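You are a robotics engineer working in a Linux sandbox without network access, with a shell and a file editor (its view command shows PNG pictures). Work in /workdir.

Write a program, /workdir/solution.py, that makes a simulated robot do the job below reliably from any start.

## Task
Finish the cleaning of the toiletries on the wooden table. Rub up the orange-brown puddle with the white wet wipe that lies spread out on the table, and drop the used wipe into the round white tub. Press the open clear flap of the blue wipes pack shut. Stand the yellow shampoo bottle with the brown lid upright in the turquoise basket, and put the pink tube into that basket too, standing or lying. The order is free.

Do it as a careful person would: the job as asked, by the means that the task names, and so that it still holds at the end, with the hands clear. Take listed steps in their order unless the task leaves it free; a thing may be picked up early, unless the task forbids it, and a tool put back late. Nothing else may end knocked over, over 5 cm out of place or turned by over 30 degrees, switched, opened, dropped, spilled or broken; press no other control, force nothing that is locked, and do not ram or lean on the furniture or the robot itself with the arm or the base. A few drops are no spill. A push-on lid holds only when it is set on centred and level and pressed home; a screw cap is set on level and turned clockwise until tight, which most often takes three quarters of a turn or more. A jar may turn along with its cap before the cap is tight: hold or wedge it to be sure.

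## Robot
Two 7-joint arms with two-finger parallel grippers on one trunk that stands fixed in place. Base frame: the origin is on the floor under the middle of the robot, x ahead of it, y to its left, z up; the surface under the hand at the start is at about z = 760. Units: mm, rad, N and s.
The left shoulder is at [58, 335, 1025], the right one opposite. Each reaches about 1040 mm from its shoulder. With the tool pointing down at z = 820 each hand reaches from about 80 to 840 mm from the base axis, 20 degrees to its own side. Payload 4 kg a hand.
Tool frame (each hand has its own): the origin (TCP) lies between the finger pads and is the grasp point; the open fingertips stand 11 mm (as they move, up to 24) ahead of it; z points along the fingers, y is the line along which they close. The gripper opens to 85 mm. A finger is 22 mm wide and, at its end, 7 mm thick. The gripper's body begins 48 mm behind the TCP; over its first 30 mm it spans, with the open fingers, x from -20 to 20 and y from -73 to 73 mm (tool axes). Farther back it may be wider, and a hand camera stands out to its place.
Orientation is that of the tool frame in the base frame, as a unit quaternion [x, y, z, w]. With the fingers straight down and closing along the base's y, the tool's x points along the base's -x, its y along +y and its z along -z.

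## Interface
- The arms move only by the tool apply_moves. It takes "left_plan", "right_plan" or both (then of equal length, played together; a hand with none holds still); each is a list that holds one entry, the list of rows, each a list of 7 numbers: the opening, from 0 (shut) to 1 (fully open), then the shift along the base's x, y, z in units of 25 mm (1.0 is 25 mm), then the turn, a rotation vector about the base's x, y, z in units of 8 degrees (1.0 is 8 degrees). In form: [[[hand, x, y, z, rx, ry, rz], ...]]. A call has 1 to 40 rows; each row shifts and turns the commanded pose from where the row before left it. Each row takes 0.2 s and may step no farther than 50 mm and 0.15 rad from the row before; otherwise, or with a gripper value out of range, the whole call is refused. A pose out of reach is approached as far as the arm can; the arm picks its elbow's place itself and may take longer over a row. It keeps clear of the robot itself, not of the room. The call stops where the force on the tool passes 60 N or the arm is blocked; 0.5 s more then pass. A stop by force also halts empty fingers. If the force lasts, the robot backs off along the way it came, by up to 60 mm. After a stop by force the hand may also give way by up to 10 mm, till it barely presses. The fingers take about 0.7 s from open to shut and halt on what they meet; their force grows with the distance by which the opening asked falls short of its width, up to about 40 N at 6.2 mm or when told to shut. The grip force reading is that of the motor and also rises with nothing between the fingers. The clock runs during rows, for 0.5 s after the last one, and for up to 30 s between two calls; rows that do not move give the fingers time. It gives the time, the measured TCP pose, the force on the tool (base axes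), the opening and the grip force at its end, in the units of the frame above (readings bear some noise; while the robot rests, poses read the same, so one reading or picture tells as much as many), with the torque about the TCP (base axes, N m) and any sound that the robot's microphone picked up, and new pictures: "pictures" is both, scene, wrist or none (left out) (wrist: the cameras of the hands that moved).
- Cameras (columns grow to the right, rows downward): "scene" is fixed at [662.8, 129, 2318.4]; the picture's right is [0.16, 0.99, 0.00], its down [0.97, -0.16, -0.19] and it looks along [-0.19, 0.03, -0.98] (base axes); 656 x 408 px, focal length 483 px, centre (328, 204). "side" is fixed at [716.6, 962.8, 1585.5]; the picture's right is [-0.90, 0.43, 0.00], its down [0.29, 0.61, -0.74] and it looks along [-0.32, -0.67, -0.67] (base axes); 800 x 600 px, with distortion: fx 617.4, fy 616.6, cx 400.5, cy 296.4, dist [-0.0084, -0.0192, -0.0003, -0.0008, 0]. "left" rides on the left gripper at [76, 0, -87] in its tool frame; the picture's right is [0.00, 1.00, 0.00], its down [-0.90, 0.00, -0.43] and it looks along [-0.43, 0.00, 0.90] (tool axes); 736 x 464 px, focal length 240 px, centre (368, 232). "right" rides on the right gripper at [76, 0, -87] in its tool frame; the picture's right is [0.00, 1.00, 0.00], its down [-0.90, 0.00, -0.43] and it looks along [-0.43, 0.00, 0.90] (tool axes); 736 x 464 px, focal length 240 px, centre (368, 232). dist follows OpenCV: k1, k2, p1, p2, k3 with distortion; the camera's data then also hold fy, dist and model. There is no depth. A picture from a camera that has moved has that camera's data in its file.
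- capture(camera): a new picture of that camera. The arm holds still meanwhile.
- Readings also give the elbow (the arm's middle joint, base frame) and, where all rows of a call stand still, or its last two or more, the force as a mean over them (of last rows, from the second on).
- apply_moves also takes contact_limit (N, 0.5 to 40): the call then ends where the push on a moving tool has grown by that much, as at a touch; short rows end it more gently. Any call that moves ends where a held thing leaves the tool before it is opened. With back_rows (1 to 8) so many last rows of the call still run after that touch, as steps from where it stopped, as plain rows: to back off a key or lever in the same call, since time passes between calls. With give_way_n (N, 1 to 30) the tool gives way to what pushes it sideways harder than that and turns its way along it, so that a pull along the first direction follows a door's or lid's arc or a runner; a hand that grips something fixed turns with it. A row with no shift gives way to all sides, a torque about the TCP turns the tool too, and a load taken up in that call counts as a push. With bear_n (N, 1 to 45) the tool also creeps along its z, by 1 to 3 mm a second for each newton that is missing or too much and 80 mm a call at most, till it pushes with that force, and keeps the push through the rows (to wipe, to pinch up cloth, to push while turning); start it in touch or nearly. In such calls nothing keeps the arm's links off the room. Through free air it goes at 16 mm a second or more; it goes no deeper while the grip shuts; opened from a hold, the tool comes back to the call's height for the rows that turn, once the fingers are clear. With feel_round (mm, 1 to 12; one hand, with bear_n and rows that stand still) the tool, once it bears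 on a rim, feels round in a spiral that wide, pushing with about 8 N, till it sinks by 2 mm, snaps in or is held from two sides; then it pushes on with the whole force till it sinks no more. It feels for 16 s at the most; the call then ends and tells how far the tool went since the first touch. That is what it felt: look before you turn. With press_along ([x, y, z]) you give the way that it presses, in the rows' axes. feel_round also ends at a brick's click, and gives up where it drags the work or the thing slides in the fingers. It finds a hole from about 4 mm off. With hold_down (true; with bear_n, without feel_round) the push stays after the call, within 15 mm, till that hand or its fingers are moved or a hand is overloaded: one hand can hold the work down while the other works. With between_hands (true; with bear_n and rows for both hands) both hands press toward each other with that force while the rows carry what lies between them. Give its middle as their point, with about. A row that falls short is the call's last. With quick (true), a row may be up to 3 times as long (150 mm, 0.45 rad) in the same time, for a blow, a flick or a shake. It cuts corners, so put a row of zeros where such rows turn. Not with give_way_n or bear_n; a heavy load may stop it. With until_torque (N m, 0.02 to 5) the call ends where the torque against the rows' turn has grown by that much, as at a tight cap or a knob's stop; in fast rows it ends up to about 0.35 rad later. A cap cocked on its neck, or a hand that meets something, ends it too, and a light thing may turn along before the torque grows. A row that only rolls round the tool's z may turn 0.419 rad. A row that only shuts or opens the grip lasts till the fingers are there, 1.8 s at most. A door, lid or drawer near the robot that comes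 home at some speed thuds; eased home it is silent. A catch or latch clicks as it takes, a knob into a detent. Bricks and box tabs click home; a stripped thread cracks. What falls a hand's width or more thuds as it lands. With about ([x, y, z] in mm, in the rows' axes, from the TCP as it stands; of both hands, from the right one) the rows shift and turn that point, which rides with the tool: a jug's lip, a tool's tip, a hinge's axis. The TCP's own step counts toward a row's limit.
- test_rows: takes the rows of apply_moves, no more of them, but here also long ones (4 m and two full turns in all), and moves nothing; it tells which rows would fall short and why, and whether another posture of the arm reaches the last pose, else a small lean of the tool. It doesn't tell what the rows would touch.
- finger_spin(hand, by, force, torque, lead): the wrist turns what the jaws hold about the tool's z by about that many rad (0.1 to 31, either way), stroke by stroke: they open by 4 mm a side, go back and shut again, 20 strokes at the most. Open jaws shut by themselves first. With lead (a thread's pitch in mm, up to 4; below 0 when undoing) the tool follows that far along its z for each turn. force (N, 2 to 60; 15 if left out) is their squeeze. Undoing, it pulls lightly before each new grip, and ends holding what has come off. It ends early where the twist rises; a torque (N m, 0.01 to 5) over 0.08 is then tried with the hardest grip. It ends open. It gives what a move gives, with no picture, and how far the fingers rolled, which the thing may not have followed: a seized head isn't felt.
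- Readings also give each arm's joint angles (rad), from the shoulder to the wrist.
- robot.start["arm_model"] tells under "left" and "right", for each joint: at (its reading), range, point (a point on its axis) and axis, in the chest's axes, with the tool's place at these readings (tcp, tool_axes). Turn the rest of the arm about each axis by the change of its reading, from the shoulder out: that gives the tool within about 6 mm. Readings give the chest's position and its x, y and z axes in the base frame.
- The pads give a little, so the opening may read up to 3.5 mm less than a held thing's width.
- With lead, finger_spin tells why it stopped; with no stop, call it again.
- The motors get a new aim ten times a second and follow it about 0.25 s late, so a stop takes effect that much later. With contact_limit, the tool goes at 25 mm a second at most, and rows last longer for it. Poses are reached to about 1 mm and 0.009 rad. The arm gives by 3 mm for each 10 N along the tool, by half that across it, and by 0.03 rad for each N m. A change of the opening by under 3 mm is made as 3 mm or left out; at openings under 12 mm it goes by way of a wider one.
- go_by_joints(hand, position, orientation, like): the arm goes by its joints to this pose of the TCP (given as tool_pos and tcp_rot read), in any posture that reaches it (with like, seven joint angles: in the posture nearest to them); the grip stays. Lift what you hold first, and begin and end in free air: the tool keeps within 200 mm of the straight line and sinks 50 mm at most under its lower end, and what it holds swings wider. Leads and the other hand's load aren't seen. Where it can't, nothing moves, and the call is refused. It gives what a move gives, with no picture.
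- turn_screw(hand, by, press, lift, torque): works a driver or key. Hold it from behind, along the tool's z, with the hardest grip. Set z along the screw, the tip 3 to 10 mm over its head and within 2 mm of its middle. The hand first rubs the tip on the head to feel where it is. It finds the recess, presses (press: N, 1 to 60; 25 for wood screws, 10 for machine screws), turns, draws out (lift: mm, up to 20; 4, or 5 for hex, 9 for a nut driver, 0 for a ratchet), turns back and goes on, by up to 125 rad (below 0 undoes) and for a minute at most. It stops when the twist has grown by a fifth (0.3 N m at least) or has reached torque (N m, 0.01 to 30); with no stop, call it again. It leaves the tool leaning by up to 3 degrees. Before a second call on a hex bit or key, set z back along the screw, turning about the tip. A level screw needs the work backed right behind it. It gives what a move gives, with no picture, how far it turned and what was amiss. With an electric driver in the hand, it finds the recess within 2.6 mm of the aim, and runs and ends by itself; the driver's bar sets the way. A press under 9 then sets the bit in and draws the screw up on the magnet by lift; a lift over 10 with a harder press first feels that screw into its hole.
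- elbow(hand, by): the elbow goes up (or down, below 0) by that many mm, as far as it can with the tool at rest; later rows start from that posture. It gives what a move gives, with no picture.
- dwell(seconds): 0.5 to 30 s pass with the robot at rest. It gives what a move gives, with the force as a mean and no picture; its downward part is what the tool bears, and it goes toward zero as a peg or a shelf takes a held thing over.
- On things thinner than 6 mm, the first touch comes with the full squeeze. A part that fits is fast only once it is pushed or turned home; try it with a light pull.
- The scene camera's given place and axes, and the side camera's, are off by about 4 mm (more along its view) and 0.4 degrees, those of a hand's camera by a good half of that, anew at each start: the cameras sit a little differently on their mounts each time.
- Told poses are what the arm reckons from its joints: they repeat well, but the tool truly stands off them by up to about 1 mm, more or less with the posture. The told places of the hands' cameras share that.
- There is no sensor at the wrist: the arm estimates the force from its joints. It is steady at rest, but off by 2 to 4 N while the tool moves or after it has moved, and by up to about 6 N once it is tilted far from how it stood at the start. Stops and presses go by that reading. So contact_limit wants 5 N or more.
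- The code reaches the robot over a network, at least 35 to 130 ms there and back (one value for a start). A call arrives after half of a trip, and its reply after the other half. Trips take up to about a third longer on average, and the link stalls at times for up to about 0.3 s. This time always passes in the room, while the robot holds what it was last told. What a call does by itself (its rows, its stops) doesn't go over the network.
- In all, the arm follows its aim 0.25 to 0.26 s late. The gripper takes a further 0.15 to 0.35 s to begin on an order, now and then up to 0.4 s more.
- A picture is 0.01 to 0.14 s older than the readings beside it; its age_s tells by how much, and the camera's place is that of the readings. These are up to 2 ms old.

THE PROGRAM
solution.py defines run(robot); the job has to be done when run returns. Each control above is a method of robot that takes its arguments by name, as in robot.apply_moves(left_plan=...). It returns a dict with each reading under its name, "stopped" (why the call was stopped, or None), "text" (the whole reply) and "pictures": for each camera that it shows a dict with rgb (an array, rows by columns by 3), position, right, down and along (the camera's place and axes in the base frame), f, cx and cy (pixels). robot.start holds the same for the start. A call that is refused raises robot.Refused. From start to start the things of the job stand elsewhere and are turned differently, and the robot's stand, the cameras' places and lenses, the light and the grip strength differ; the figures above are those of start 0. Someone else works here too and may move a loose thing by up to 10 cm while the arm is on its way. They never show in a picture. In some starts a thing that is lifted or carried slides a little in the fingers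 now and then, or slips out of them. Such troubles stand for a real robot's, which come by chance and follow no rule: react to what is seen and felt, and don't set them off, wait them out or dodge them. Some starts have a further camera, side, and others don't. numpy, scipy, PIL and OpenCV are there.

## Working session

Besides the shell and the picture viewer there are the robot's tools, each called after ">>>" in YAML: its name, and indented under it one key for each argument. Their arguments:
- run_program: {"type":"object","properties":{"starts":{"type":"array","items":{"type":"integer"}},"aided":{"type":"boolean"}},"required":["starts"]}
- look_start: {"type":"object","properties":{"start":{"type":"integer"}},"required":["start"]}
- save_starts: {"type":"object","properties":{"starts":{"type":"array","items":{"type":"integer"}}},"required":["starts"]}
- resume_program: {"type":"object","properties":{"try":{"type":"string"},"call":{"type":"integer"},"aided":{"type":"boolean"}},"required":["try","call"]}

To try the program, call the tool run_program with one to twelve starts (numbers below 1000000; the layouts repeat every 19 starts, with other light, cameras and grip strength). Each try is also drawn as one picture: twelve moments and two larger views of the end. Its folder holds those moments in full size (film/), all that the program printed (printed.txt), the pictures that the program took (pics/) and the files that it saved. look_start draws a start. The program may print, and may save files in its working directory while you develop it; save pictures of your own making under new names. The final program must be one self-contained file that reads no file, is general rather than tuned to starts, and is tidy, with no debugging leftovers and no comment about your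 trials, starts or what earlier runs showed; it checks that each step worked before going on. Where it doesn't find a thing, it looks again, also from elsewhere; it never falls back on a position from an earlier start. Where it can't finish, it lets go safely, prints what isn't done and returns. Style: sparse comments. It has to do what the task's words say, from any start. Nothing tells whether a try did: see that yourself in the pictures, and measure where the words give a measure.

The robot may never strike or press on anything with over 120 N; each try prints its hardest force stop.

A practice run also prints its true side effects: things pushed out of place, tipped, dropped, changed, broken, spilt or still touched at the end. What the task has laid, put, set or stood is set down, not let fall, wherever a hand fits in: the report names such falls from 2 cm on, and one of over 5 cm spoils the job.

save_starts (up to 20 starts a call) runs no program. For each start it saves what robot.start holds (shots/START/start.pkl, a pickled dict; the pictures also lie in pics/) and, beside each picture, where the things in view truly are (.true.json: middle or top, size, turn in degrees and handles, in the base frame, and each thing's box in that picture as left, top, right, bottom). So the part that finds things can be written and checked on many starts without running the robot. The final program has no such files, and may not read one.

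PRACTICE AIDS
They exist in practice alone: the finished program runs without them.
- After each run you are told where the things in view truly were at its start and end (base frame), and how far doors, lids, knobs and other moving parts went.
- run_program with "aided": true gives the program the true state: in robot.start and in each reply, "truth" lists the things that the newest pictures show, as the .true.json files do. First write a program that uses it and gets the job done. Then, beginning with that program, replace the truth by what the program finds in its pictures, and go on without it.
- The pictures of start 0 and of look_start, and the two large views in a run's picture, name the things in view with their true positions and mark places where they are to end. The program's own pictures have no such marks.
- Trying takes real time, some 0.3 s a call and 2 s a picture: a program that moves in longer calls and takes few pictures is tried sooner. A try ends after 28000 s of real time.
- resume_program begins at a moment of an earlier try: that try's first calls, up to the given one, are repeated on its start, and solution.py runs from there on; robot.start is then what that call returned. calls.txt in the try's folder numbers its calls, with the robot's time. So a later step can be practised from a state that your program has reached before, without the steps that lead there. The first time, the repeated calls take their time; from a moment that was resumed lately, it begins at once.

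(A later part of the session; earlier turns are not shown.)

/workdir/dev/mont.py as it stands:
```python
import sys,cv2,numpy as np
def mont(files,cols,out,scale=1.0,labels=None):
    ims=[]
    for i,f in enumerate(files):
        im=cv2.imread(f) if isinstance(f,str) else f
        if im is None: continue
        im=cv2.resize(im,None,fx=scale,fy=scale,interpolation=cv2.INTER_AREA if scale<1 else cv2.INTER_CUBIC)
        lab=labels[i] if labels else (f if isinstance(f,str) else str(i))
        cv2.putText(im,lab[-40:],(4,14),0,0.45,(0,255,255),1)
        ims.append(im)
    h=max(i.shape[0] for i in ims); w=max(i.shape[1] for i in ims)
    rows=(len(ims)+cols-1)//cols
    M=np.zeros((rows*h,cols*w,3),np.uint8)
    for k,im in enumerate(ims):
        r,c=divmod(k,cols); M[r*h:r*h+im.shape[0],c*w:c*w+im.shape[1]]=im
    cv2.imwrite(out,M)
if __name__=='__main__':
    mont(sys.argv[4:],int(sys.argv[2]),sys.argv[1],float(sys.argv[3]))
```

```bash
cd /workdir && cat src/e_cell.py src/f_steps.py
```

```text
# ---------------------------------------------------------------- what is where

TRUSTED = 0.3
LOOKOUTS = (((410, 330, 1110), 15, 18), ((480, 330, 1090), 28, 50))  # place, turn inward, tilt
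FURTHER_LOOKOUTS = (((560, 130, 1110), 0, 35), ((600, 400, 1110), 60, 35))


class Cell:
    """The robot and what it has seen of the table."""

    def __init__(self, robot):
        self.robot = robot
        self.state = dict(robot.start)
        self.cameras = list(robot.start["pictures"])
        self.arms = [Arm(robot, self.state, name) for name in SIDE]
        self.wood = {}
        self.extent = self.clutter = self.wipe = self.puddle = None
        self.things = {}
        self.views = []
        self.flap_pressed = self.rubbed = self.clean = self.binned = False

    def look(self, *cameras):
        body = np.vstack([arm.spheres() for arm in self.arms])
        views = []
        for camera in cameras or self.cameras:
            view = View(self.robot.capture(camera=camera)["pictures"][camera], body, self.wood.get(camera))
            self.wood[camera] = view.wood
            if self.extent is not None:
                view.mark_table(self.extent)
            views.append(view)
        return views

    def lookout(self, arm, place, inward, tilt):
        return tool_pose(np.multiply(place, [1, arm.side, 1]), -inward * arm.side, tilt)

    def withdraw(self, arm):
        """Take an empty hand up and back to its lookout."""
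        if arm.pose.p[2] < 1060:
            here = arm.pose
            arm.move(here.at_height(max(here.p[2], 1000)), here.at_height(1070).shifted([min(0, 650 - here.p[0]) / 2, 0, 0]))
        arm.asked = FULL_OPENING
        home = self.lookout(arm, *LOOKOUTS[-1])
        if np.linalg.norm(home.p - arm.pose.p) > 5 or angle_between(home.R, arm.pose.R) > 3:
            arm.swing_to(home)
        if arm.reading("opening") < FULL_OPENING - 3:
            arm.grip(FULL_OPENING)

    def survey(self, thorough=False):
        """Look the whole table over with both hands empty, and find everything on it anew."""
        for arm in self.arms:
            self.withdraw(arm)
        views = self.look()
        for arm in self.arms:
            for lookout in LOOKOUTS[:1] + (FURTHER_LOOKOUTS if thorough else ()):
                arm.move(self.lookout(arm, *lookout))
                views += self.look(arm.name)
            arm.move(self.lookout(arm, *LOOKOUTS[-1]))
        if self.extent is None:
            self.extent = find_table(views)
            for view in views:
                view.mark_table(self.extent)
        self.views, self.things = views, {}
        for name in ("basket", "pack", "tub", "bottle", "tube"):
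            self.find(name, views)
        if "tube" in self.things:
            self.find("lotion", views, self.things["tube"].p)
        self.wipe = find_wipe(views, self.extent, self.bodies())
        known = self.bodies() + ([] if self.wipe is None else [self.wipe])
        self.clutter = find_clutter(views, self.extent, known)
        if not self.rubbed:
            self.puddle = find_puddle(views, self.extent, known)

    def find(self, name, views, near=None):
        """Look for a thing in these views and note its pose; False if it is not there."""
        pose, share = locate(name, views, near, self.floor if name in GRIP_HEIGHTS else lambda point: TABLE)
        if share < TRUSTED:
            return False
        if name == "pack":
            pose = face_pack(pose, views)
        elif name in self.things and pose.R[:, 0] @ self.things[name].R[:, 0] < 0:
            pose = Pose(pose.p, pose.R @ spin(UP, 180))
        self.things[name] = pose
        return True

    def stayed(self, name, views, leeway):
        """Look for a thing where it was last seen; True if it has hardly moved since."""
        before = self.things[name]
        if not self.find(name, views, before.apply(SHAPES[name].middle)):
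            raise Trouble(f"lost sight of the {name}")
        now = self.things[name]
        turned = 0 if name == "tub" else angle_between(now.R, before.R)
        return np.linalg.norm(now.p - before.p) < leeway and turned < leeway

    def in_basket(self, point):
        return "basket" in self.things and (abs(self.things["basket"].inverse().apply(point)[:2]) < [118, 80]).all()

    def floor(self, point):
        return TABLE + BASKET_FLOOR * self.in_basket(point)

    def bodies(self):
        return [pose.apply(SHAPES[name].hull) for name, pose in self.things.items()]

    def room(self, without=None, arm=None):
        """All that a hand has to keep clear of; with an arm given, the other arm as well."""
        clouds = [self.clutter] + [pose.apply(SHAPES[name].skin) for name, pose in self.things.items() if name != without]
        if "basket" in self.things:
            clouds.append(self.things["basket"].apply(BASKET_INSIDE.skin))
        if "pack" in self.things and without != "pack" and not self.flap_pressed:
            clouds.append(self.things["pack"].apply(HINGE + OPEN_FLAP))
        for other in self.arms if arm else ():
            if other is not arm:
                clouds += [ball[:3] + ball[3] * BALL for ball in other.spheres()]
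        return Room(clouds)

    def travel(self, arm, goal, load=np.zeros((0, 4)), without=None, step=40.0):
        spheres = np.vstack([hand_spheres(max(arm.asked, min(FULL_OPENING, arm.reading("opening")))), load])
        arm.go(*route(arm, goal, self.room(without, arm), spheres), step=step)

    def need(self, *names):
        for name in names:
            if name not in self.things:
                raise Trouble(f"the {name} was not found")


# ---------------------------------------------------------------- tube and bottle

def is_in_basket(cell, name):
    if name not in cell.things:
        return False
    pose = cell.things[name]
    return cell.in_basket(pose.apply(SHAPES[name].middle)) and (name == "tube" or pose.R[2, 2] > 0.98)


def seen_hold(cell, name, grasp, views):
    """How the thing lies in the fingers now, as the tool's pose in its frame."""
    tool = grasp.arm.pose
    expected = tool @ grasp.held.inverse()
    sinking = -UP + tool.R[2, 1] * tool.R[:, 1]
    guesses = [Pose(tool.p + spin(tool.R[:, 1], turn) @ (expected.p - tool.p) + slide * sinking,
                    spin(tool.R[:, 1], turn) @ expected.R) for slide in (0, 12, 24, 36, 48) for turn in range(-90, 91, 15)]
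    guess = max(guesses, key=lambda pose: support(name, pose, views)[0])
    pose = fit(name, guess, views, tool.R.T, tool.R.T[1:2], tool.p)
    pose = fit(name, pose, views, tool.R.T, tool.R.T[1:2], tool.p, reach=3)
    if grasp.arm.reading("opening") < 4 or trust(name, pose, views) < TRUSTED:
        raise Trouble(f"the {name} is not in the fingers")
    if angle_between(pose.R, expected.R) < 4:
        pose = fit(name, Pose(pose.p, expected.R), views, tool.R.T, np.zeros((0, 3)), reach=3)
    return pose.inverse() @ tool


def pick_up(cell, name):
    cell.need(name, "basket")
    grasp = plan_transfer(cell.arms, name, cell.things[name], basket_spots(cell.things["basket"], name), cell.room(name))
    if grasp is None:
        raise Trouble(f"no way to take hold of the {name}")
    arm = grasp.arm
    arm.asked = grasp.opening
    cell.travel(arm, (cell.things[name] @ grasp.approach).backed(HOVER))
    arm.lift_elbow()
    if not cell.stayed(name, cell.look(), 12):
        raise Trouble(f"the {name} has been moved")
    tool = cell.things[name] @ grasp.approach
    arm.go(tool.backed(HOVER - 15), tool, step=20)
    arm.grip(0)
    if abs(arm.reading("opening") - grasp.width) > 10:
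        raise Trouble(f"the fingers missed the {name}")
    arm.go(tool.shifted(45 * UP), step=15)
    held = seen_hold(cell, name, grasp, cell.look())
    slid = np.linalg.norm(held.p - grasp.held.p)
    grasp.held = held
    if slid > 15 and cell.things[name].R[2, 2] > 0.98:
        set_down(grasp, tool.shifted(slid * UP), 30)
        raise Trouble(f"the {name} slid in the fingers")
    return grasp


def set_down(grasp, tool, beyond):
    """Lower what is held till it stands, let go and back the hand away."""
    arm = grasp.arm
    touched = arm.touch_down(tool, beyond)
    if touched and arm.pose.p[2] > tool.p[2] + 45:
        arm.go(arm.pose.at_height(tool.p[2] + OVER_RIM), step=15)
        return False
    arm.grip(min(grasp.opening, grasp.width + 20))
    arm.move(arm.pose.backed(HOVER), step=15)
    return True


def put_in_basket(cell, name):
    grasp = pick_up(cell, name)
    arm = grasp.arm
    for _ in range(6):
        spots = basket_spots(cell.things["basket"], name)
        place = find_place(grasp, name, spots, cell.room(name, arm), arm.pose)[1]
        if place is None:
            raise Trouble(f"no place for the {name} in the basket")
        body = np.vstack([SHAPES[name].outline, SHAPES[name].ring(0, 28) - 20 * UP])
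        cell.travel(arm, (place @ grasp.held).shifted(OVER_RIM * UP), as_spheres(grasp.held.inverse().apply(body)), name, 30)
        arm.lift_elbow()
        views = cell.look()
        held, grasp.held = grasp.held, seen_hold(cell, name, grasp, views)
        steady = np.linalg.norm(held.p - grasp.held.p) < 8 and angle_between(held.R, grasp.held.R) < 4
        if cell.stayed("basket", views, 8) and steady and set_down(grasp, place @ grasp.held, 20):
            return
    raise Trouble(f"the {name} could not be set down")


# ---------------------------------------------------------------- the flap

def is_flap_shut(cell):
    return cell.flap_pressed and "pack" in cell.things and flap_angle(cell.things["pack"], cell.views) < 20


def shut_flap(cell):
    cell.need("pack")

    def fingertips_at(across, height):
        return cell.things["pack"].apply(HINGE + [0, across, height + tip_length(0)])

    sweep = [(-60, 35), (-10, 35), (10, 35), (30, 28), (45, 15), (50, 10)]
    yaw = heading(cell.things["pack"].R[:, 0])
    arm, R = best_stance(cell.arms, [fingertips_at(*at) for at in sweep], (yaw, yaw + 180), cell.room("pack"), 0, 110)
    arm.asked = FULL_OPENING
    cell.travel(arm, Pose(fingertips_at(-30, 110), R))
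    if not cell.stayed("pack", cell.look(), 8):
        raise Trouble("the pack has been moved")
    arm.grip(0)
    arm.go(Pose(fingertips_at(-60, 90), R), Pose(fingertips_at(*sweep[0]), R), step=20)
    arm.go(*(Pose(fingertips_at(*at), R) for at in sweep[1:]), step=10)
    arm.move(Pose(fingertips_at(50, -12), R), step=3, contact_limit=6)
    for force in (12, 25, 42):
        if arm.heard_click():
            break
        arm.play(arm.still(6), bear_n=force)
    cell.flap_pressed = True
    arm.move(Pose(fingertips_at(50, 110), R), step=25)


# ---------------------------------------------------------------- puddle and wipe

PINCH_OPENING = 60.0
HANGING_WIPE = grid((-45, 46), (-30, 31), (30, 111), 15).reshape(-1, 3)


def spread(points):
    """The middle, the heading of the long side and both half sides of a patch of the table."""
    (x, y), sides, angle = cv2.minAreaRect(points[:, :2].astype(np.float32))
    return np.array([x, y, TABLE]), angle + 90 * (sides[1] > sides[0]), np.sort(sides)[::-1] / 2


def is_wipe_binned(cell):
    return cell.binned and cell.wipe is None


def pinch_wipe(cell, arms):
    if cell.wipe is None:
        raise Trouble("the wipe was not found")
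    middle, yaw, _ = spread(cell.wipe)
    touch = middle + tip_length(PINCH_OPENING) * UP
    arm, R = best_stance(arms, [touch], (yaw - 90, yaw + 90), cell.room(), PINCH_OPENING, 130)
    arm.asked = PINCH_OPENING
    cell.travel(arm, Pose(touch + 110 * UP, R))
    arm.lift_elbow()
    wipe = find_wipe(cell.look(), cell.extent, cell.bodies())
    if wipe is None or np.linalg.norm(spread(wipe)[0] - middle) > 15:
        raise Trouble("the wipe has been moved")
    arm.go(Pose(touch + 25 * UP, R), step=25)
    if not arm.touch_down(Pose(touch, R), 10):
        raise Trouble("the fingers did not meet the table")
    rows = arm.still(3)
    arm.asked = 0.0
    arm.play(rows + arm.still(4), bear_n=8)
    arm.go(Pose(touch + 130 * UP, R), step=20)
    if arm.reading("opening") < 0.6:
        raise Trouble("the fingers missed the wipe")
    return arm


def rub(cell, arm, patch, crosswise):
    """Press the wipe on the table and work it to and fro over the whole patch."""
    middle, yaw, half = spread(patch)
    if crosswise:
        yaw, half = yaw + 90, half[::-1]
    half = half + 6
    lanes = np.linspace(-half[1], half[1], 1 + int(np.ceil(2 * half[1] / 15)))
    corners = [[end * half[0] * (-1) ** k, lane, tip_length(0)] for k, lane in enumerate(lanes) for end in (-1, 1)]
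    points = standing(*middle[:2], yaw).apply(corners)
    R = best_stance([arm], points, range(0, 360, 15), cell.room(), 0, 130)[1]
    cell.travel(arm, Pose(points[0] + 125 * UP, R), as_spheres(HANGING_WIPE))
    arm.go(Pose(points[0] + 22 * UP, R), step=20)
    if not arm.touch_down(Pose(points[0] + 2 * UP, R), 10):
        raise Trouble("the wipe did not meet the table")
    cell.rubbed = True
    strokes = [Pose(point, R) for point in points]
    stopped = arm.play(arm.still(2) + arm.rows(arm.path(strokes[1:], 15, start=strokes[0])), bear_n=8)["stopped"]
    arm.go(Pose(arm.pose.p, R).at_height(TABLE + 150), step=20)
    if stopped or arm.reading("opening") < 0.6:
        raise Trouble("the rubbing was cut short")


def stain_left(cell, arm):
    """Step back with the wipe and see which points around the puddle are still stained."""
    middle = spread(cell.puddle)[0]
    azimuth = twist(arm.pose.R)
    cell.travel(arm, tool_pose(middle + spin(UP, azimuth) @ [-130, 0, 190], azimuth, 20), as_spheres(HANGING_WIPE))
    cells = table_cells(middle[0] + [-150, 150], middle[1] + [-150, 150], 3)
    stain = stain_map(cell.look(), cells, cell.bodies() + [arm.pose.p + HANGING_WIPE * [1.2, 1.8, -1]])
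    close = cKDTree(cell.puddle).query(cells)[0] < 25
    return cells[ndimage.binary_opening(stain > 0.04) & close]


def bin_wipe(cell, arm):
    for _ in range(4):
        inside = cell.things["tub"].p + 100 * UP
        R = best_stance([arm], [inside], range(0, 360, 15), cell.room(), 45, 130)[1]
        cell.travel(arm, Pose(inside + 130 * UP, R), as_spheres(HANGING_WIPE), step=30)
        if cell.stayed("tub", cell.look(), 8):
            break
    if arm.reading("opening") < 0.6:
        raise Trouble("the wipe is not in the fingers")
    inside = cell.things["tub"].p + 100 * UP
    arm.go(Pose(inside + 120 * UP, R), Pose(inside, R), step=12)
    arm.grip(45)
    arm.play(arm.still(3))
    cell.binned = True
    arm.go(Pose(inside + 130 * UP, R), step=20)


def clean_up(cell):
    cell.need("tub")
    if cell.puddle is None:
        raise Trouble("the puddle was not found")
    arm = pinch_wipe(cell, cell.arms[:1])
    for turn in range(5):
        if cell.clean:
            break
        rub(cell, arm, cell.puddle, turn % 2)
        cell.clean = len(stain_left(cell, arm)) == 0 and turn > 0
    bin_wipe(cell, arm)


# ---------------------------------------------------------------- the job

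STEPS = (
    ("the pink tube is not in the basket", partial(is_in_basket, name="tube"), partial(put_in_basket, name="tube")),
    ("the shampoo does not stand in the basket", partial(is_in_basket, name="bottle"), partial(put_in_basket, name="bottle")),
    ("the flap is not shut", is_flap_shut, shut_flap),
    ("the wipe is not in the tub", is_wipe_binned, clean_up),
)
ATTEMPTS = 6


def let_go(cell):
    for arm in cell.arms:
        if arm.asked == 0 or arm.pose.p[2] < 1000:
            arm.grip(max(arm.asked, arm.reading("opening") + 20))
            arm.move(arm.pose.backed(HOVER), step=20)


def run(robot):
    cell = Cell(robot)
    attempts = dict.fromkeys(STEPS, 0)
    thorough = False
    while True:
        cell.survey(thorough)
        undone = [step for step in STEPS if not step[1](cell)]
        step = next((step for step in undone if attempts[step] < ATTEMPTS), None)
        if step is None:
            break
        attempts[step] += 1
        thorough = False
        try:
            step[2](cell)
        except (Trouble, robot.Refused) as trouble:
            print(f"Looking again: {trouble}.")
            let_go(cell)
            thorough = True
    for step in undone:
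        print(f"Not done: {step[0]}.")
```

```bash
cd /workdir && cat dev/build.sh dev/probe.py dev/lib.py
```

```text
#!/bin/bash
# usage: build.sh            -> final;  build.sh 0,1,2 [extra.py] -> dev with these steps
cd /workdir
cat src/*.py > solution.py
if [ -n "$1" ]; then cat dev/probe.py >> solution.py; echo "_ONLY=($1,)" >> solution.py; [ -n "$2" ] && cat $2 >> solution.py; fi
python -m py_compile solution.py && wc -l solution.py


# ---- DEV ----
import time, pickle, traceback
_log=open('log.txt','w')
import builtins
def log(*a): builtins.print(*a, file=_log, flush=True)
def print(*a): builtins.print(*a); log('PRINT',*a)
_TRUE = dict(bottle='shampoo bottle', tube='face wash tube', basket='plastic basket', tub='waste tub', pack='wipes pack', wipe='wet wipe')
class Spy:
    def __init__(s, robot):
        s.r = robot; s.start = robot.start; s.Refused = robot.Refused; s.T = {}; s.n=0; s.see(robot.start); s.pics=[]; s.S=dict(robot.start)
    def see(s, rep):
        for t in rep.get('truth', []):
            n = t['name']; o = s.T.get(n); s.T[n] = t
            if o and n in list(_TRUE.values())+['wipes pack flap'] and (np.linalg.norm(np.subtract(o['centre'], t['centre'])) > 1.5 or abs(o.get('yaw',0)-t.get('yaw',0))>1 or o.get('tilt')!=t.get('tilt')):
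                log('      TRUE', n, o['centre'], '->', t['centre'], t.get('yaw'), t.get('tilt'), t.get('now',''))
    def __getattr__(s, k):
        f = getattr(s.r, k)
        def g(**kw):
            rep = f(**kw); s.n+=1; s.S.update(rep)
            if k in ('apply_moves','elbow','go_by_joints'):
                h = kw.get('hand') or ('left' if 'left_plan' in kw else 'right')
                log(f"   #{s.n} t={rep['t']} {h[0]} {len(kw[h+'_plan'][0]) if k=='apply_moves' else k}", np.round(rep[h+'_tool_pos']).astype(int).tolist(), 'F', np.round(rep[h+'_force']).astype(int).tolist(), 'op', rep[h+'_opening'], 'q', np.round(rep[h+'_joint angles'],1).tolist(), rep['stopped'] or '', [l for l in rep['text'].split('\n') if 'heard' in l] or '')
            s.see(rep)
            for c,p in rep.get('pictures',{}).items(): s.pics.append((c,p,dict(s.T),{k:v for k,v in s.S.items() if k not in ('pictures','truth','text')},s.n))
            return rep
        return g
_spy=None
def _truth(n):
    t=_spy.T.get(_TRUE.get(n))
    return (t['centre'],t.get('yaw'),t.get('tilt')) if t else ''
def _show(n,pose):
    mid={'bottle':73,'tube':73}.get(n,0)
    return '%s yaw %.0f tilt %.0f'%(pose.apply([0,0,mid]).round().tolist(), heading(pose.R[:,0]), np.degrees(np.arccos(np.clip(pose.R[2,2],-1,1))))
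def _wrap(name, after):
    f=globals()[name]
    def g(*a,**k):
        t0=time.time(); r=f(*a,**k); after(r,time.time()-t0,*a,**k); return r
    globals()[name]=g
_wrap('locate', lambda r,dt,n,*a,**k: log('  SEE',n,_show(n,r[0]) if r[0] is not None else None,'q%.2f'%r[1],'| true',_truth(n),'pic',len(_spy.pics)))
_wrap('seen_hold', lambda r,dt,cell,n,g,v: log('  HOLD',n,'held',g.held.p.round(),'->',r.p.round(),'rot %.1f'%angle_between(r.R,g.held.R),_show(n,g.arm.pose@r.inverse()),'q%.2f'%trust(n,g.arm.pose@r.inverse(),v),'| true',_truth(n),'pic',len(_spy.pics)))
_wrap('plan_transfer', lambda g,dt,arms,n,pose,*a: log('PLAN',n,*((g.arm.name,'cost %.2f h %.0f w %.0f az %.0f tilt %.0f cam %.2f'%(g.cost,g.held.p[2],g.width,twist((pose@g.approach).R),np.degrees(np.arccos(-(pose@g.approach).R[2,2])),(pose@g.approach).R[2,0])) if g else ('NONE',)),'dt %.1f'%dt))
_wrap('flap_angle', lambda r,dt,*a: log('  FLAP',r,_spy.T.get('wipes pack flap',{}).get('now')))
_wrap('find_wipe', lambda r,dt,*a: log('  WIPE',None if r is None else (r.mean(0).round(),len(r)*9),_truth('wipe')))
_wrap('find_puddle', lambda r,dt,*a: log('  PUDDLE',None if r is None else (r.mean(0).round(),len(r)*9)))
_wrap('stain_left', lambda r,dt,*a: log('  STAIN',len(r)*9,'pic',len(_spy.pics)))
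_run=run
def run(robot):
    global _spy, STEPS
    _spy=Spy(robot); STEPS=tuple(STEPS[i] for i in _ONLY)
    try: _run(_spy)
    finally: pickle.dump(_spy.pics, open('pics.pkl','wb'))
import sys,pickle,glob,time; sys.path[:0]=['/workdir/dev']
import os
_src=''.join(open(f'/workdir/src/{n}').read() for n in sorted(os.listdir('/workdir/src')) if n.endswith('.py'))
open('/tmp/sol_dev.py','w').write(_src); sys.path.insert(0,'/tmp')
from sol_dev import *
from mont import mont
TRUE = dict(bottle='shampoo bottle', tube='face wash tube', basket='plastic basket', tub='waste tub', pack='wipes pack', wipe='wet wipe')
def load(run):
    """list of (cam, View, truth)"""
    P=pickle.load(open(f'/workdir/runs/{run}/pics.pkl','rb')); wood={}; out=[]; T={}
    for c,p,t,*st in P:
        v=View(p, np.vstack([Arm(None,st[0],n).spheres() for n in SIDE]) if st else [], wood.get(c)); wood.setdefault(c,v.wood)
        T=dict(T); T.update(t if isinstance(t,dict) else {x['name']:x for x in t or []})
        v.name=c; v.truth=T; v.state=st[0] if st else None; out.append(v)
    return out
def bgr(v,g=1.25): return np.clip(v.rgb[:,:,::-1]*255*g,0,255).astype(np.uint8).copy()
PAL=dict(wood=(40,70,100),pale=(170,170,170),white=(255,255,255),brown=(20,20,130),yellow=(0,255,255),pink=(200,100,255),turquoise=(255,255,0),blue=(255,60,0))
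def classes(v):
    im=np.zeros(v.rgb.shape,np.uint8); im[:]=(0,110,0)
    for k,c in PAL.items():
        if k in COLOURS: im[v.colour(k)>.5]=c
    im[v.hidden]//=3
    return im
def truepose(T,n):
    t=T[TRUE[n]]; z=t.get('foot_top_z',[760])[0]-(10.5 if n=='tube' else 0)
    return standing(*t['centre'][:2], t.get('yaw',0), z)
def err(n,pose,T):
    t=truepose(T,n); d=pose.p-t.p; y=(heading(pose.R[:,0])-heading(t.R[:,0])+90)%180-90
    return '%5.1f %5.1f %4.0f%s'%(d[0],d[1],0 if n=='tub' else y,'' if pose.R[2,2]>.9 else ' LYING')
def draw(im,v,pts,c=(0,255,0)):
    if v.depth(pts).min()>5: cv2.polylines(im,[np.int32(v.silhouette(pts)*16)],True,c,1,cv2.LINE_AA,4)
def survey_of(r):
    V=load(r); V=[v for i,v in enumerate(V) if v.name in('left','right') or (v.name=='scene' and i<3)]
    ext=find_table(V)
    for v in V: v.mark_table(ext)
    return V,ext
def top(v,xs,ys,step=2,z=760,img=None):
    c=grid(xs,ys,(z,z+.01),step)[::-1,::-1,0]; m=v.project(c).astype(np.float32)
    return cv2.remap(bgr(v) if img is None else img.astype(np.float32),m[...,0],m[...,1],cv2.INTER_LINEAR)
```

```bash
cd /workdir && dev/build.sh 0,1,2 && tail -3 solution.py
```

```text
1213 solution.py
    try: _run(_spy)
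    finally: pickle.dump(_spy.pics, open('pics.pkl','wb'))
_ONLY=(0,1,2,)
```

>>> run_program:
  starts: [38,39,40,41,42,43]
  aided: true

```text
start 38: the program ran to its end; ended at 591 s after 342 calls; force stops 0; side effects: yellow bottle tipped; yellow bottle was dropped, not set down; shampoo bottle was let fall 14 cm into its place; picture: runs/011_start38/film.png
truly, at the start (base frame, mm): wet wipe middle [371.0, 25.0, 761.0], its own corners [[451.0, 91.0, 760.0], [273.0, 61.0, 760.0], [280.0, 24.0, 761.0], [457.0, 54.0, 761.0]], 66% lying open; waste tub middle [305.0, 598.0, 813.0], turned 102.0 degrees; wipes pack flap middle [434.0, -246.0, 823.0], turned to 120.0 degrees (shut 0.0, open 176.0); shampoo bottle middle [636.0, -201.0, 833.0], turned -23.0 degrees; basket top [569.0, 480.0, 764.0], turned -22.0 degrees; face wash tube middle [854.0, 272.0, 833.0], turned -82.0 degrees; plastic basket middle [569.0, 480.0, 800.0], turned -22.0 degrees; shampoo bottle lid middle [636.0, -201.0, 915.0], turned to -0.0 degrees (shut 0.0, open 150.0); wipes pack middle [427.0, -204.0, 778.0], turned -170.0 degrees
truly, at the end (base frame, mm): wet wipe middle [371.0, 25.0, 761.0], its own corners [[451.0, 91.0, 760.0], [273.0, 61.0, 760.0], [280.0, 24.0, 761.0], [457.0, 54.0, 761.0]], 66% lying open; waste tub middle [305.0, 598.0, 813.0], turned 102.0 degrees; wipes pack flap middle [428.0, -204.0, 797.0], turned to -0.0 degrees (shut 0.0, open 176.0); shampoo bottle middle [576.0, 502.0, 818.0], turned -45.0 degrees; basket top [570.0, 481.0, 764.0], turned -23.0 degrees; face wash tube middle [620.0, 464.0, 836.0], turned -52.0 degrees; plastic basket middle [570.0, 481.0, 800.0], turned -23.0 degrees; wipes pack middle [428.0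, -205.0, 778.0], turned -170.0 degrees; shampoo bottle lid middle [625.0, 548.0, 864.0], turned to 0.0 degrees (shut 0.0, open 150.0); tube cap middle [620.0, 464.0, 774.0], turned -52.0 degrees; bottle cap middle [852.0, 188.0, 924.0], turned -87.0 degrees; body wash bottle lid middle [838.0, -198.0, 889.0], turned to -0.0 degrees (shut 0.0, open 150.0); sun lotion tube middle [833.0, -304.0, 833.0], turned -98.0 degrees
truly, parts that move: wipes pack flap turns from 0 (shut) to 176 (open) degrees: 120 at the start, -0 to 120 on the way, -0 at the end; shampoo bottle lid turns from 0 (shut) to 150 (open) degrees: -0 at the start, -0 to -0 on the way, 0 at the end; body wash bottle lid turns from 0 (shut) to 150 (open) degrees: -0 at the start, -0 to -0 on the way, -0 at the end; soap pump slides from 0 (shut) to 13 (open) mm: -0 at the start, -0 to -0 on the way, -0 at the end
Looking again: the bottle is not in the fingers.
Looking again: no way to take hold of the bottle.
Looking again: the bottle has been moved.
Looking again: no way to take hold of the bottle.
Looking again: no way to take hold of the bottle.
Looking again: no way to take hold of the bottle.
Not done: the shampoo does not stand in the basket.
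Not done: the flap is not shut.

start 39: the program ran to its end; ended at 545 s after 328 calls; force stops 0; side effects: none; picture: runs/011_start39/film.png
truly, at the start (base frame, mm): wet wipe middle [371.0, -25.0, 761.0], its own corners [[451.0, 41.0, 760.0], [273.0, 11.0, 760.0], [280.0, -26.0, 761.0], [457.0, 4.0, 761.0]], 66% lying open; waste tub middle [292.0, 428.0, 813.0], turned 172.0 degrees; wipes pack flap middle [434.0, -296.0, 823.0], turned to 120.0 degrees (shut 0.0, open 176.0); shampoo bottle middle [521.0, 105.0, 833.0], turned -2.0 degrees; basket top [598.0, 352.0, 764.0], turned 89.0 degrees; face wash tube middle [854.0, 222.0, 833.0], turned -82.0 degrees; plastic basket middle [598.0, 352.0, 800.0], turned 89.0 degrees; shampoo bottle lid middle [521.0, 105.0, 915.0], turned to -0.0 degrees (shut 0.0, open 150.0); wipes pack middle [427.0, -254.0, 778.0], turned -170.0 degrees
truly, at the end (base frame, mm): wet wipe middle [371.0, -25.0, 761.0], its own corners [[451.0, 41.0, 760.0], [273.0, 11.0, 760.0], [280.0, -26.0, 761.0], [457.0, 4.0, 761.0]], 66% lying open; waste tub middle [292.0, 428.0, 813.0], turned 172.0 degrees; wipes pack flap middle [427.0, -252.0, 797.0], turned to -0.0 degrees (shut 0.0, open 176.0); shampoo bottle middle [603.0, 407.0, 836.0], turned -15.0 degrees; basket top [598.0, 352.0, 764.0], turned 89.0 degrees; face wash tube middle [602.0, 303.0, 836.0], turned -81.0 degrees; plastic basket middle [598.0, 352.0, 800.0], turned 89.0 degrees; shampoo bottle lid middle [603.0, 407.0, 918.0], turned to -0.0 degrees (shut 0.0, open 150.0); wipes pack middle [427.0, -253.0, 778.0], turned -170.0 degrees; tube cap middle [602.0, 303.0, 774.0], turned -81.0 degrees; body wash bottle lid middle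 [838.0, -248.0, 889.0], turned to -0.0 degrees (shut 0.0, open 150.0); bottle cap middle [840.0, -147.0, 932.0], turned -90.0 degrees; sun lotion tube middle [833.0, -354.0, 833.0], turned -98.0 degrees; bottle cap middle [852.0, 138.0, 924.0], turned -87.0 degrees
truly, parts that move: wipes pack flap turns from 0 (shut) to 176 (open) degrees: 120 at the start, -0 to 120 on the way, -0 at the end; shampoo bottle lid turns from 0 (shut) to 150 (open) degrees: -0 at the start, -0 to -0 on the way, -0 at the end; body wash bottle lid turns from 0 (shut) to 150 (open) degrees: -0 at the start, -0 to -0 on the way, -0 at the end; soap pump slides from 0 (shut) to 13 (open) mm: -0 at the start, -0 to -0 on the way, -0 at the end
Looking again: the bottle was not found.
Looking again: the bottle was not found.
Looking again: the bottle was not found.
Looking again: the bottle was not found.
Looking again: the bottle was not found.
Not done: the flap is not shut.

start 40: the program ran to its end; ended at 378 s after 234 calls; force stops 0; side effects: none; picture: runs/011_start40/film.png
truly, at the start (base frame, mm): wet wipe middle [371.0, 25.0, 761.0], its own corners [[451.0, 91.0, 760.0], [273.0, 61.0, 760.0], [280.0, 24.0, 761.0], [457.0, 54.0, 761.0]], 66% lying open; waste tub middle [325.0, 514.0, 813.0], turned -178.0 degrees; wipes pack flap middle [434.0, -246.0, 823.0], turned to 120.0 degrees (shut 0.0, open 176.0); shampoo bottle middle [701.0, 119.0, 833.0], turned 84.0 degrees; basket top [699.0, 406.0, 764.0], turned -103.0 degrees; face wash tube middle [854.0, 272.0, 833.0], turned -82.0 degrees; plastic basket middle [699.0, 406.0, 800.0], turned -103.0 degrees; wipes pack middle [427.0, -204.0, 778.0], turned -170.0 degrees; shampoo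 bottle lid middle [701.0, 119.0, 915.0], turned to -0.0 degrees (shut 0.0, open 150.0); bottle cap middle [840.0, -97.0, 932.0], turned -90.0 degrees; body wash bottle lid middle [838.0, -198.0, 889.0], turned to -0.0 degrees (shut 0.0, open 150.0)
truly, at the end (base frame, mm): wet wipe middle [371.0, 25.0, 761.0], its own corners [[451.0, 91.0, 760.0], [273.0, 61.0, 760.0], [280.0, 24.0, 761.0], [457.0, 54.0, 761.0]], 66% lying open; waste tub middle [325.0, 514.0, 813.0], turned -178.0 degrees; wipes pack flap middle [427.0, -202.0, 797.0], turned to -0.0 degrees (shut 0.0, open 176.0); shampoo bottle middle [706.0, 433.0, 836.0], turned 120.0 degrees; basket top [699.0, 406.0, 764.0], turned -103.0 degrees; face wash tube middle [692.0, 358.0, 836.0], turned -72.0 degrees; plastic basket middle [699.0, 406.0, 800.0], turned -103.0 degrees; shampoo bottle lid middle [706.0, 433.0, 918.0], turned to -0.0 degrees (shut 0.0, open 150.0); wipes pack middle [427.0, -203.0, 778.0], turned -170.0 degrees; tube cap middle [692.0, 358.0, 774.0], turned -72.0 degrees; bottle cap middle [852.0, 188.0, 924.0], turned -87.0 degrees; body wash bottle lid middle [838.0, -198.0, 889.0], turned to -0.0 degrees (shut 0.0, open 150.0); sun lotion tube middle [833.0, -304.0, 833.0], turned -98.0 degrees
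truly, parts that move: wipes pack flap turns from 0 (shut) to 176 (open) degrees: 120 at the start, -0 to 120 on the way, -0 at the end; shampoo bottle lid turns from 0 (shut) to 150 (open) degrees: -0 at the start, -0 to -0 on the way, -0 at the end; body wash bottle lid turns from 0 (shut) to 150 (open) degrees: -0 at the start, -0 to -0 on the way, -0 at the end
Not done: the flap is not shut.

start 41: the program ran to its end; ended at 563 s after 335 calls; force stops 0; side effects: none; picture: runs/011_start41/film.png
truly, at the start (base frame, mm): wet wipe middle [371.0, -75.0, 761.0], its own corners [[451.0, -9.0, 760.0], [273.0, -39.0, 760.0], [280.0, -76.0, 761.0], [457.0, -46.0, 761.0]], 66% lying open; waste tub middle [477.0, 482.0, 813.0], turned -162.0 degrees; wipes pack flap middle [434.0, -346.0, 823.0], turned to 120.0 degrees (shut 0.0, open 176.0); shampoo bottle middle [704.0, -226.0, 833.0], turned -9.0 degrees; basket top [625.0, 188.0, 764.0], turned 63.0 degrees; face wash tube middle [854.0, 172.0, 833.0], turned -82.0 degrees; plastic basket middle [625.0, 188.0, 800.0], turned 63.0 degrees; wipes pack middle [427.0, -304.0, 778.0], turned -170.0 degrees
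truly, at the end (base frame, mm): wet wipe middle [371.0, -75.0, 761.0], its own corners [[451.0, -9.0, 760.0], [273.0, -39.0, 760.0], [280.0, -76.0, 761.0], [457.0, -46.0, 761.0]], 66% lying open; waste tub middle [477.0, 482.0, 813.0], turned -162.0 degrees; wipes pack flap middle [427.0, -303.0, 797.0], turned to -0.0 degrees (shut 0.0, open 176.0); shampoo bottle middle [653.0, 235.0, 836.0], turned -34.0 degrees; basket top [625.0, 188.0, 764.0], turned 63.0 degrees; face wash tube middle [604.0, 145.0, 836.0], turned -99.0 degrees; plastic basket middle [625.0, 188.0, 800.0], turned 63.0 degrees; shampoo bottle lid middle [653.0, 235.0, 918.0], turned to -0.0 degrees (shut 0.0, open 150.0); wipes pack middle [427.0, -304.0, 778.0], turned -170.0 degrees; tube cap middle [604.0, 145.0, 774.0], turned -99.0 degrees; body wash bottle lid middle [838.0, -298.0, 889.0], turned to -0.0 degrees (shut 0.0, open 150.0); bottle cap middle [840.0, -197.0, 932.0], turned -90.0 degrees; sponge middle [550.0, 620.0, 776.0]; sun lotion tube middle [833.0, -404.0, 833.0], turned -98.0 degrees
truly, parts that move: wipes pack flap turns from 0 (shut) to 176 (open) degrees: 120 at the start, -0 to 120 on the way, -0 at the end; shampoo bottle lid turns from 0 (shut) to 150 (open) degrees: -0 at the start, -0 to -0 on the way, -0 at the end; body wash bottle lid turns from 0 (shut) to 150 (open) degrees: -0 at the start, -0 to -0 on the way, -0 at the end; soap pump slides from 0 (shut) to 13 (open) mm: -0 at the start, -0 to -0 on the way, -0 at the end
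Looking again: the bottle was not found.
Looking again: the bottle was not found.
Looking again: the bottle was not found.
Looking again: the bottle was not found.
Looking again: the bottle was not found.
Not done: the shampoo does not stand in the basket.
Not done: the flap is not shut.

start 42: the simulator could not run this start; take another

start 43: the program ran to its end; ended at 361 s after 210 calls; force stops 0; side effects: none; picture: runs/011_start43/film.png
truly, at the start (base frame, mm): wet wipe middle [371.0, 25.0, 761.0], its own corners [[451.0, 91.0, 760.0], [273.0, 61.0, 760.0], [280.0, 24.0, 761.0], [457.0, 54.0, 761.0]], 66% lying open; waste tub middle [309.0, 441.0, 813.0], turned 90.0 degrees; wipes pack flap middle [434.0, -246.0, 823.0], turned to 120.0 degrees (shut 0.0, open 176.0); shampoo bottle middle [517.0, -62.0, 833.0], turned 77.0 degrees; basket top [630.0, 456.0, 764.0], turned -21.0 degrees; face wash tube middle [854.0, 272.0, 833.0], turned -82.0 degrees; plastic basket middle [630.0, 456.0, 800.0], turned -21.0 degrees; shampoo bottle lid middle [517.0, -62.0, 915.0], turned to -0.0 degrees (shut 0.0, open 150.0); wipes pack middle [427.0, -204.0, 778.0], turned -170.0 degrees; bottle cap middle [840.0, -97.0, 932.0], turned -90.0 degrees
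truly, at the end (base frame, mm): wet wipe middle [371.0, 25.0, 761.0], its own corners [[451.0, 91.0, 760.0], [273.0, 61.0, 760.0], [280.0, 24.0, 761.0], [457.0, 54.0, 761.0]], 66% lying open; waste tub middle [309.0, 441.0, 813.0], turned 90.0 degrees; wipes pack flap middle [427.0, -203.0, 797.0], turned to -0.0 degrees (shut 0.0, open 176.0); shampoo bottle middle [576.0, 479.0, 836.0], turned -123.0 degrees; basket top [630.0, 456.0, 764.0], turned -21.0 degrees; face wash tube middle [672.0, 442.0, 836.0], turned -33.0 degrees; plastic basket middle [630.0, 456.0, 800.0], turned -21.0 degrees; shampoo bottle lid middle [576.0, 479.0, 918.0], turned to -0.0 degrees (shut 0.0, open 150.0); wipes pack middle [427.0, -204.0, 778.0], turned -170.0 degrees; tube cap middle [672.0, 442.0, 774.0], turned -33.0 degrees; bottle cap middle [852.0, 188.0, 924.0], turned -87.0 degrees; body wash bottle lid middle [838.0, -198.0, 889.0], turned to -0.0 degrees (shut 0.0, open 150.0); sun lotion tube middle [833.0, -304.0, 833.0], turned -98.0 degrees
truly, parts that move: wipes pack flap turns from 0 (shut) to 176 (open) degrees: 120 at the start, -0 to 120 on the way, -0 at the end; shampoo bottle lid turns from 0 (shut) to 150 (open) degrees: -0 at the start, -0 to -0 on the way, -0 at the end; body wash bottle lid turns from 0 (shut) to 150 (open) degrees: -0 at the start, -0 to -0 on the way, -0 at the end; soap pump slides from 0 (shut) to 13 (open) mm: -0 at the start, -0 to -0 on the way, -0 at the end
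Looking again: the bottle is not in the fingers.
Looking again: the bottle was not found.
Looking again: the bottle was not found.
Looking again: the bottle was not found.
Looking again: the bottle was not found.
Not done: the shampoo does not stand in the basket.
```

```bash
cd /workdir && grep -v '^   #' runs/011_start38/log.txt | cut -c1-200 | grep -v 'SEE \(tub\|pack\|lotion\|basket\)' | head -90
```

```text
  SEE bottle [634.0, -200.0, 833.0] yaw 158 tilt 0 q0.87 | true ([636.0, -201.0, 833.0], -23.0, 0) pic 6
  WIPE (array([369.,  33., 760.]), 16506) ([371.0, 25.0, 761.0], None, None)
  PUDDLE (array([402., 206., 760.]), 3870)
PLAN tube left cost 1.00 h 96 w 26 az -60 tilt 60 cam 0.87 dt 1.6
      TRUE face wash tube [854.0, 272.0, 833.0] -> [852.0, 272.0, 834.0] -65.0 178 
      TRUE face wash tube [852.0, 272.0, 834.0] -> [851.0, 272.0, 877.0] -65.0 177 
  HOLD tube held [ 2.  0. 96.] -> [  4.  -4. 100.] rot 0.0 [850.0, 266.0, 873.0] yaw 125 tilt 0 q0.70 | true ([851.0, 272.0, 877.0], -65.0, 177) pic 14
      TRUE face wash tube [851.0, 272.0, 877.0] -> [617.0, 464.0, 966.0] -54.0 178 
  HOLD tube held [  4.  -4. 100.] -> [ 2. -4. 97.] rot 0.0 [616.0, 460.0, 965.0] yaw 135 tilt 0 q0.67 | true ([618.0, 464.0, 966.0], -54.0, 178) pic 18
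      TRUE face wash tube [618.0, 464.0, 966.0] -> [621.0, 461.0, 837.0] -53.0 177 
      TRUE face wash tube [621.0, 461.0, 837.0] -> [619.0, 465.0, 836.0] -54.0 179 
      TRUE face wash tube [619.0, 465.0, 836.0] -> [619.0, 464.0, 836.0] -54.0 180 
  SEE bottle [634.0, -200.0, 833.0] yaw -21 tilt 0 q0.83 | true ([636.0, -201.0, 833.0], -23.0, 0) pic 24
  WIPE (array([369.,  33., 760.]), 16479) ([371.0, 25.0, 761.0], None, None)
  PUDDLE (array([402., 206., 760.]), 3924)
PLAN bottle left cost 0.22 h 115 w 35 az -21 tilt 53 cam 0.79 dt 0.7
  SEE bottle [636.0, -200.0, 833.0] yaw 159 tilt 0 q0.81 | true ([636.0, -201.0, 833.0], -23.0, 0) pic 28
      TRUE shampoo bottle [636.0, -201.0, 834.0] -> [636.0, -200.0, 879.0] -23.0 1 
  HOLD bottle held [ -6.   0. 115.] -> [ -6.   1. 116.] rot 0.0 [633.0, -201.0, 878.0] yaw -21 tilt 0 q0.69 | true ([636.0, -201.0, 879.0], -23.0, 1) pic 32
      TRUE shampoo bottle [636.0, -201.0, 879.0] -> [541.0, 491.0, 963.0] -47.0 1 
PRINT Looking again: the bottle is not in the fingers.
      TRUE shampoo bottle [541.0, 491.0, 963.0] -> [577.0, 503.0, 818.0] -44.0 55 
      TRUE face wash tube [619.0, 464.0, 836.0] -> [620.0, 464.0, 836.0] -52.0 180 
  SEE bottle [578.0, 515.0, 782.0] yaw 140 tilt 90 q0.43 | true ([576.0, 502.0, 818.0], -45.0, 55) pic 46
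  WIPE (array([369.,  33., 760.]), 16551) ([371.0, 25.0, 761.0], None, None)
  PUDDLE (array([402., 205., 760.]), 3861)
PLAN bottle NONE dt 0.1
PRINT Looking again: no way to take hold of the bottle.
  SEE bottle [569.0, 505.0, 782.0] yaw -40 tilt 90 q0.45 | true ([576.0, 502.0, 818.0], -45.0, 55) pic 56
  WIPE (array([369.,  33., 760.]), 16623) ([371.0, 25.0, 761.0], None, None)
  PUDDLE (array([401., 205., 760.]), 3762)
PLAN bottle left cost 3.29 h 113 w 67 az -130 tilt 23 cam -0.38 dt 2.5
  SEE bottle [566.0, 487.0, 837.0] yaw 7 tilt 0 q0.50 | true ([576.0, 502.0, 818.0], -45.0, 55) pic 60
PRINT Looking again: the bottle has been moved.
  SEE bottle [578.0, 515.0, 782.0] yaw 140 tilt 90 q0.43 | true ([576.0, 502.0, 818.0], -45.0, 55) pic 70
  WIPE (array([369.,  33., 760.]), 16659) ([371.0, 25.0, 761.0], None, None)
  PUDDLE (array([402., 206., 760.]), 3843)
PLAN bottle NONE dt 0.1
PRINT Looking again: no way to take hold of the bottle.
  SEE bottle [577.0, 515.0, 782.0] yaw 141 tilt 90 q0.43 | true ([576.0, 502.0, 818.0], -45.0, 55) pic 80
  WIPE (array([369.,  33., 760.]), 16641) ([371.0, 25.0, 761.0], None, None)
  PUDDLE (array([401., 205., 760.]), 3807)
PLAN bottle NONE dt 0.1
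PRINT Looking again: no way to take hold of the bottle.
  SEE bottle [578.0, 515.0, 782.0] yaw 140 tilt 90 q0.42 | true ([576.0, 502.0, 818.0], -45.0, 55) pic 90
  WIPE (array([370.,  34., 760.]), 16596) ([371.0, 25.0, 761.0], None, None)
  PUDDLE (array([402., 205., 760.]), 3888)
PLAN bottle NONE dt 0.2
PRINT Looking again: no way to take hold of the bottle.
  SEE bottle [578.0, 515.0, 782.0] yaw 140 tilt 90 q0.42 | true ([576.0, 502.0, 818.0], -45.0, 55) pic 100
  WIPE (array([370.,  34., 760.]), 16596) ([371.0, 25.0, 761.0], None, None)
  PUDDLE (array([401., 205., 760.]), 3870)
      TRUE wipes pack flap [434.0, -246.0, 823.0] -> [427.0, -203.0, 802.0] None None 10.0
      TRUE wipes pack flap [427.0, -203.0, 802.0] -> [427.0, -203.0, 798.0] None None 3.1
  SEE bottle [580.0, 513.0, 782.0] yaw 139 tilt 90 q0.44 | true ([576.0, 502.0, 818.0], -45.0, 55) pic 110
  WIPE (array([369.,  33., 760.]), 16569) ([371.0, 25.0, 761.0], None, None)
  PUDDLE (array([402., 205., 760.]), 3771)
  FLAP 95 -0.0
  SEE bottle [581.0, 515.0, 782.0] yaw 139 tilt 90 q0.44 | true ([576.0, 502.0, 818.0], -45.0, 55) pic 120
  WIPE (array([369.,  34., 760.]), 16551) ([371.0, 25.0, 761.0], None, None)
  PUDDLE (array([402., 206., 760.]), 3852)
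  FLAP 95 -0.0
  SEE bottle [581.0, 513.0, 782.0] yaw 138 tilt 90 q0.44 | true ([576.0, 502.0, 818.0], -45.0, 55) pic 130
  WIPE (array([369.,  34., 760.]), 16614) ([371.0, 25.0, 761.0], None, None)
  PUDDLE (array([402., 205., 760.]), 3771)
  FLAP 95 -0.0
  SEE bottle [580.0, 513.0, 782.0] yaw 138 tilt 90 q0.44 | true ([576.0, 502.0, 818.0], -45.0, 55) pic 140
  WIPE (array([369.,  33., 760.]), 16533) ([371.0, 25.0, 761.0], None, None)
  PUDDLE (array([402., 205., 760.]), 3870)
  FLAP 95 -0.0
  SEE bottle [581.0, 513.0, 782.0] yaw 138 tilt 90 q0.44 | true ([576.0, 502.0, 818.0], -45.0, 55) pic 150
  WIPE (array([370.,  34., 760.]), 16605) ([371.0, 25.0, 761.0], None, None)
  PUDDLE (array([401., 205., 760.]), 3816)
  FLAP 95 -0.0
  SEE bottle [580.0, 513.0, 782.0] yaw 139 tilt 90 q0.45 | true ([576.0, 502.0, 818.0], -45.0, 55) pic 160
  WIPE (array([370.,  34., 760.]), 16596) ([371.0, 25.0, 761.0], None, None)
  PUDDLE (array([402., 206., 760.]), 3915)
  FLAP 95 -0.0
PRINT Not done: the shampoo does not stand in the basket.
PRINT Not done: the flap is not shut.
```

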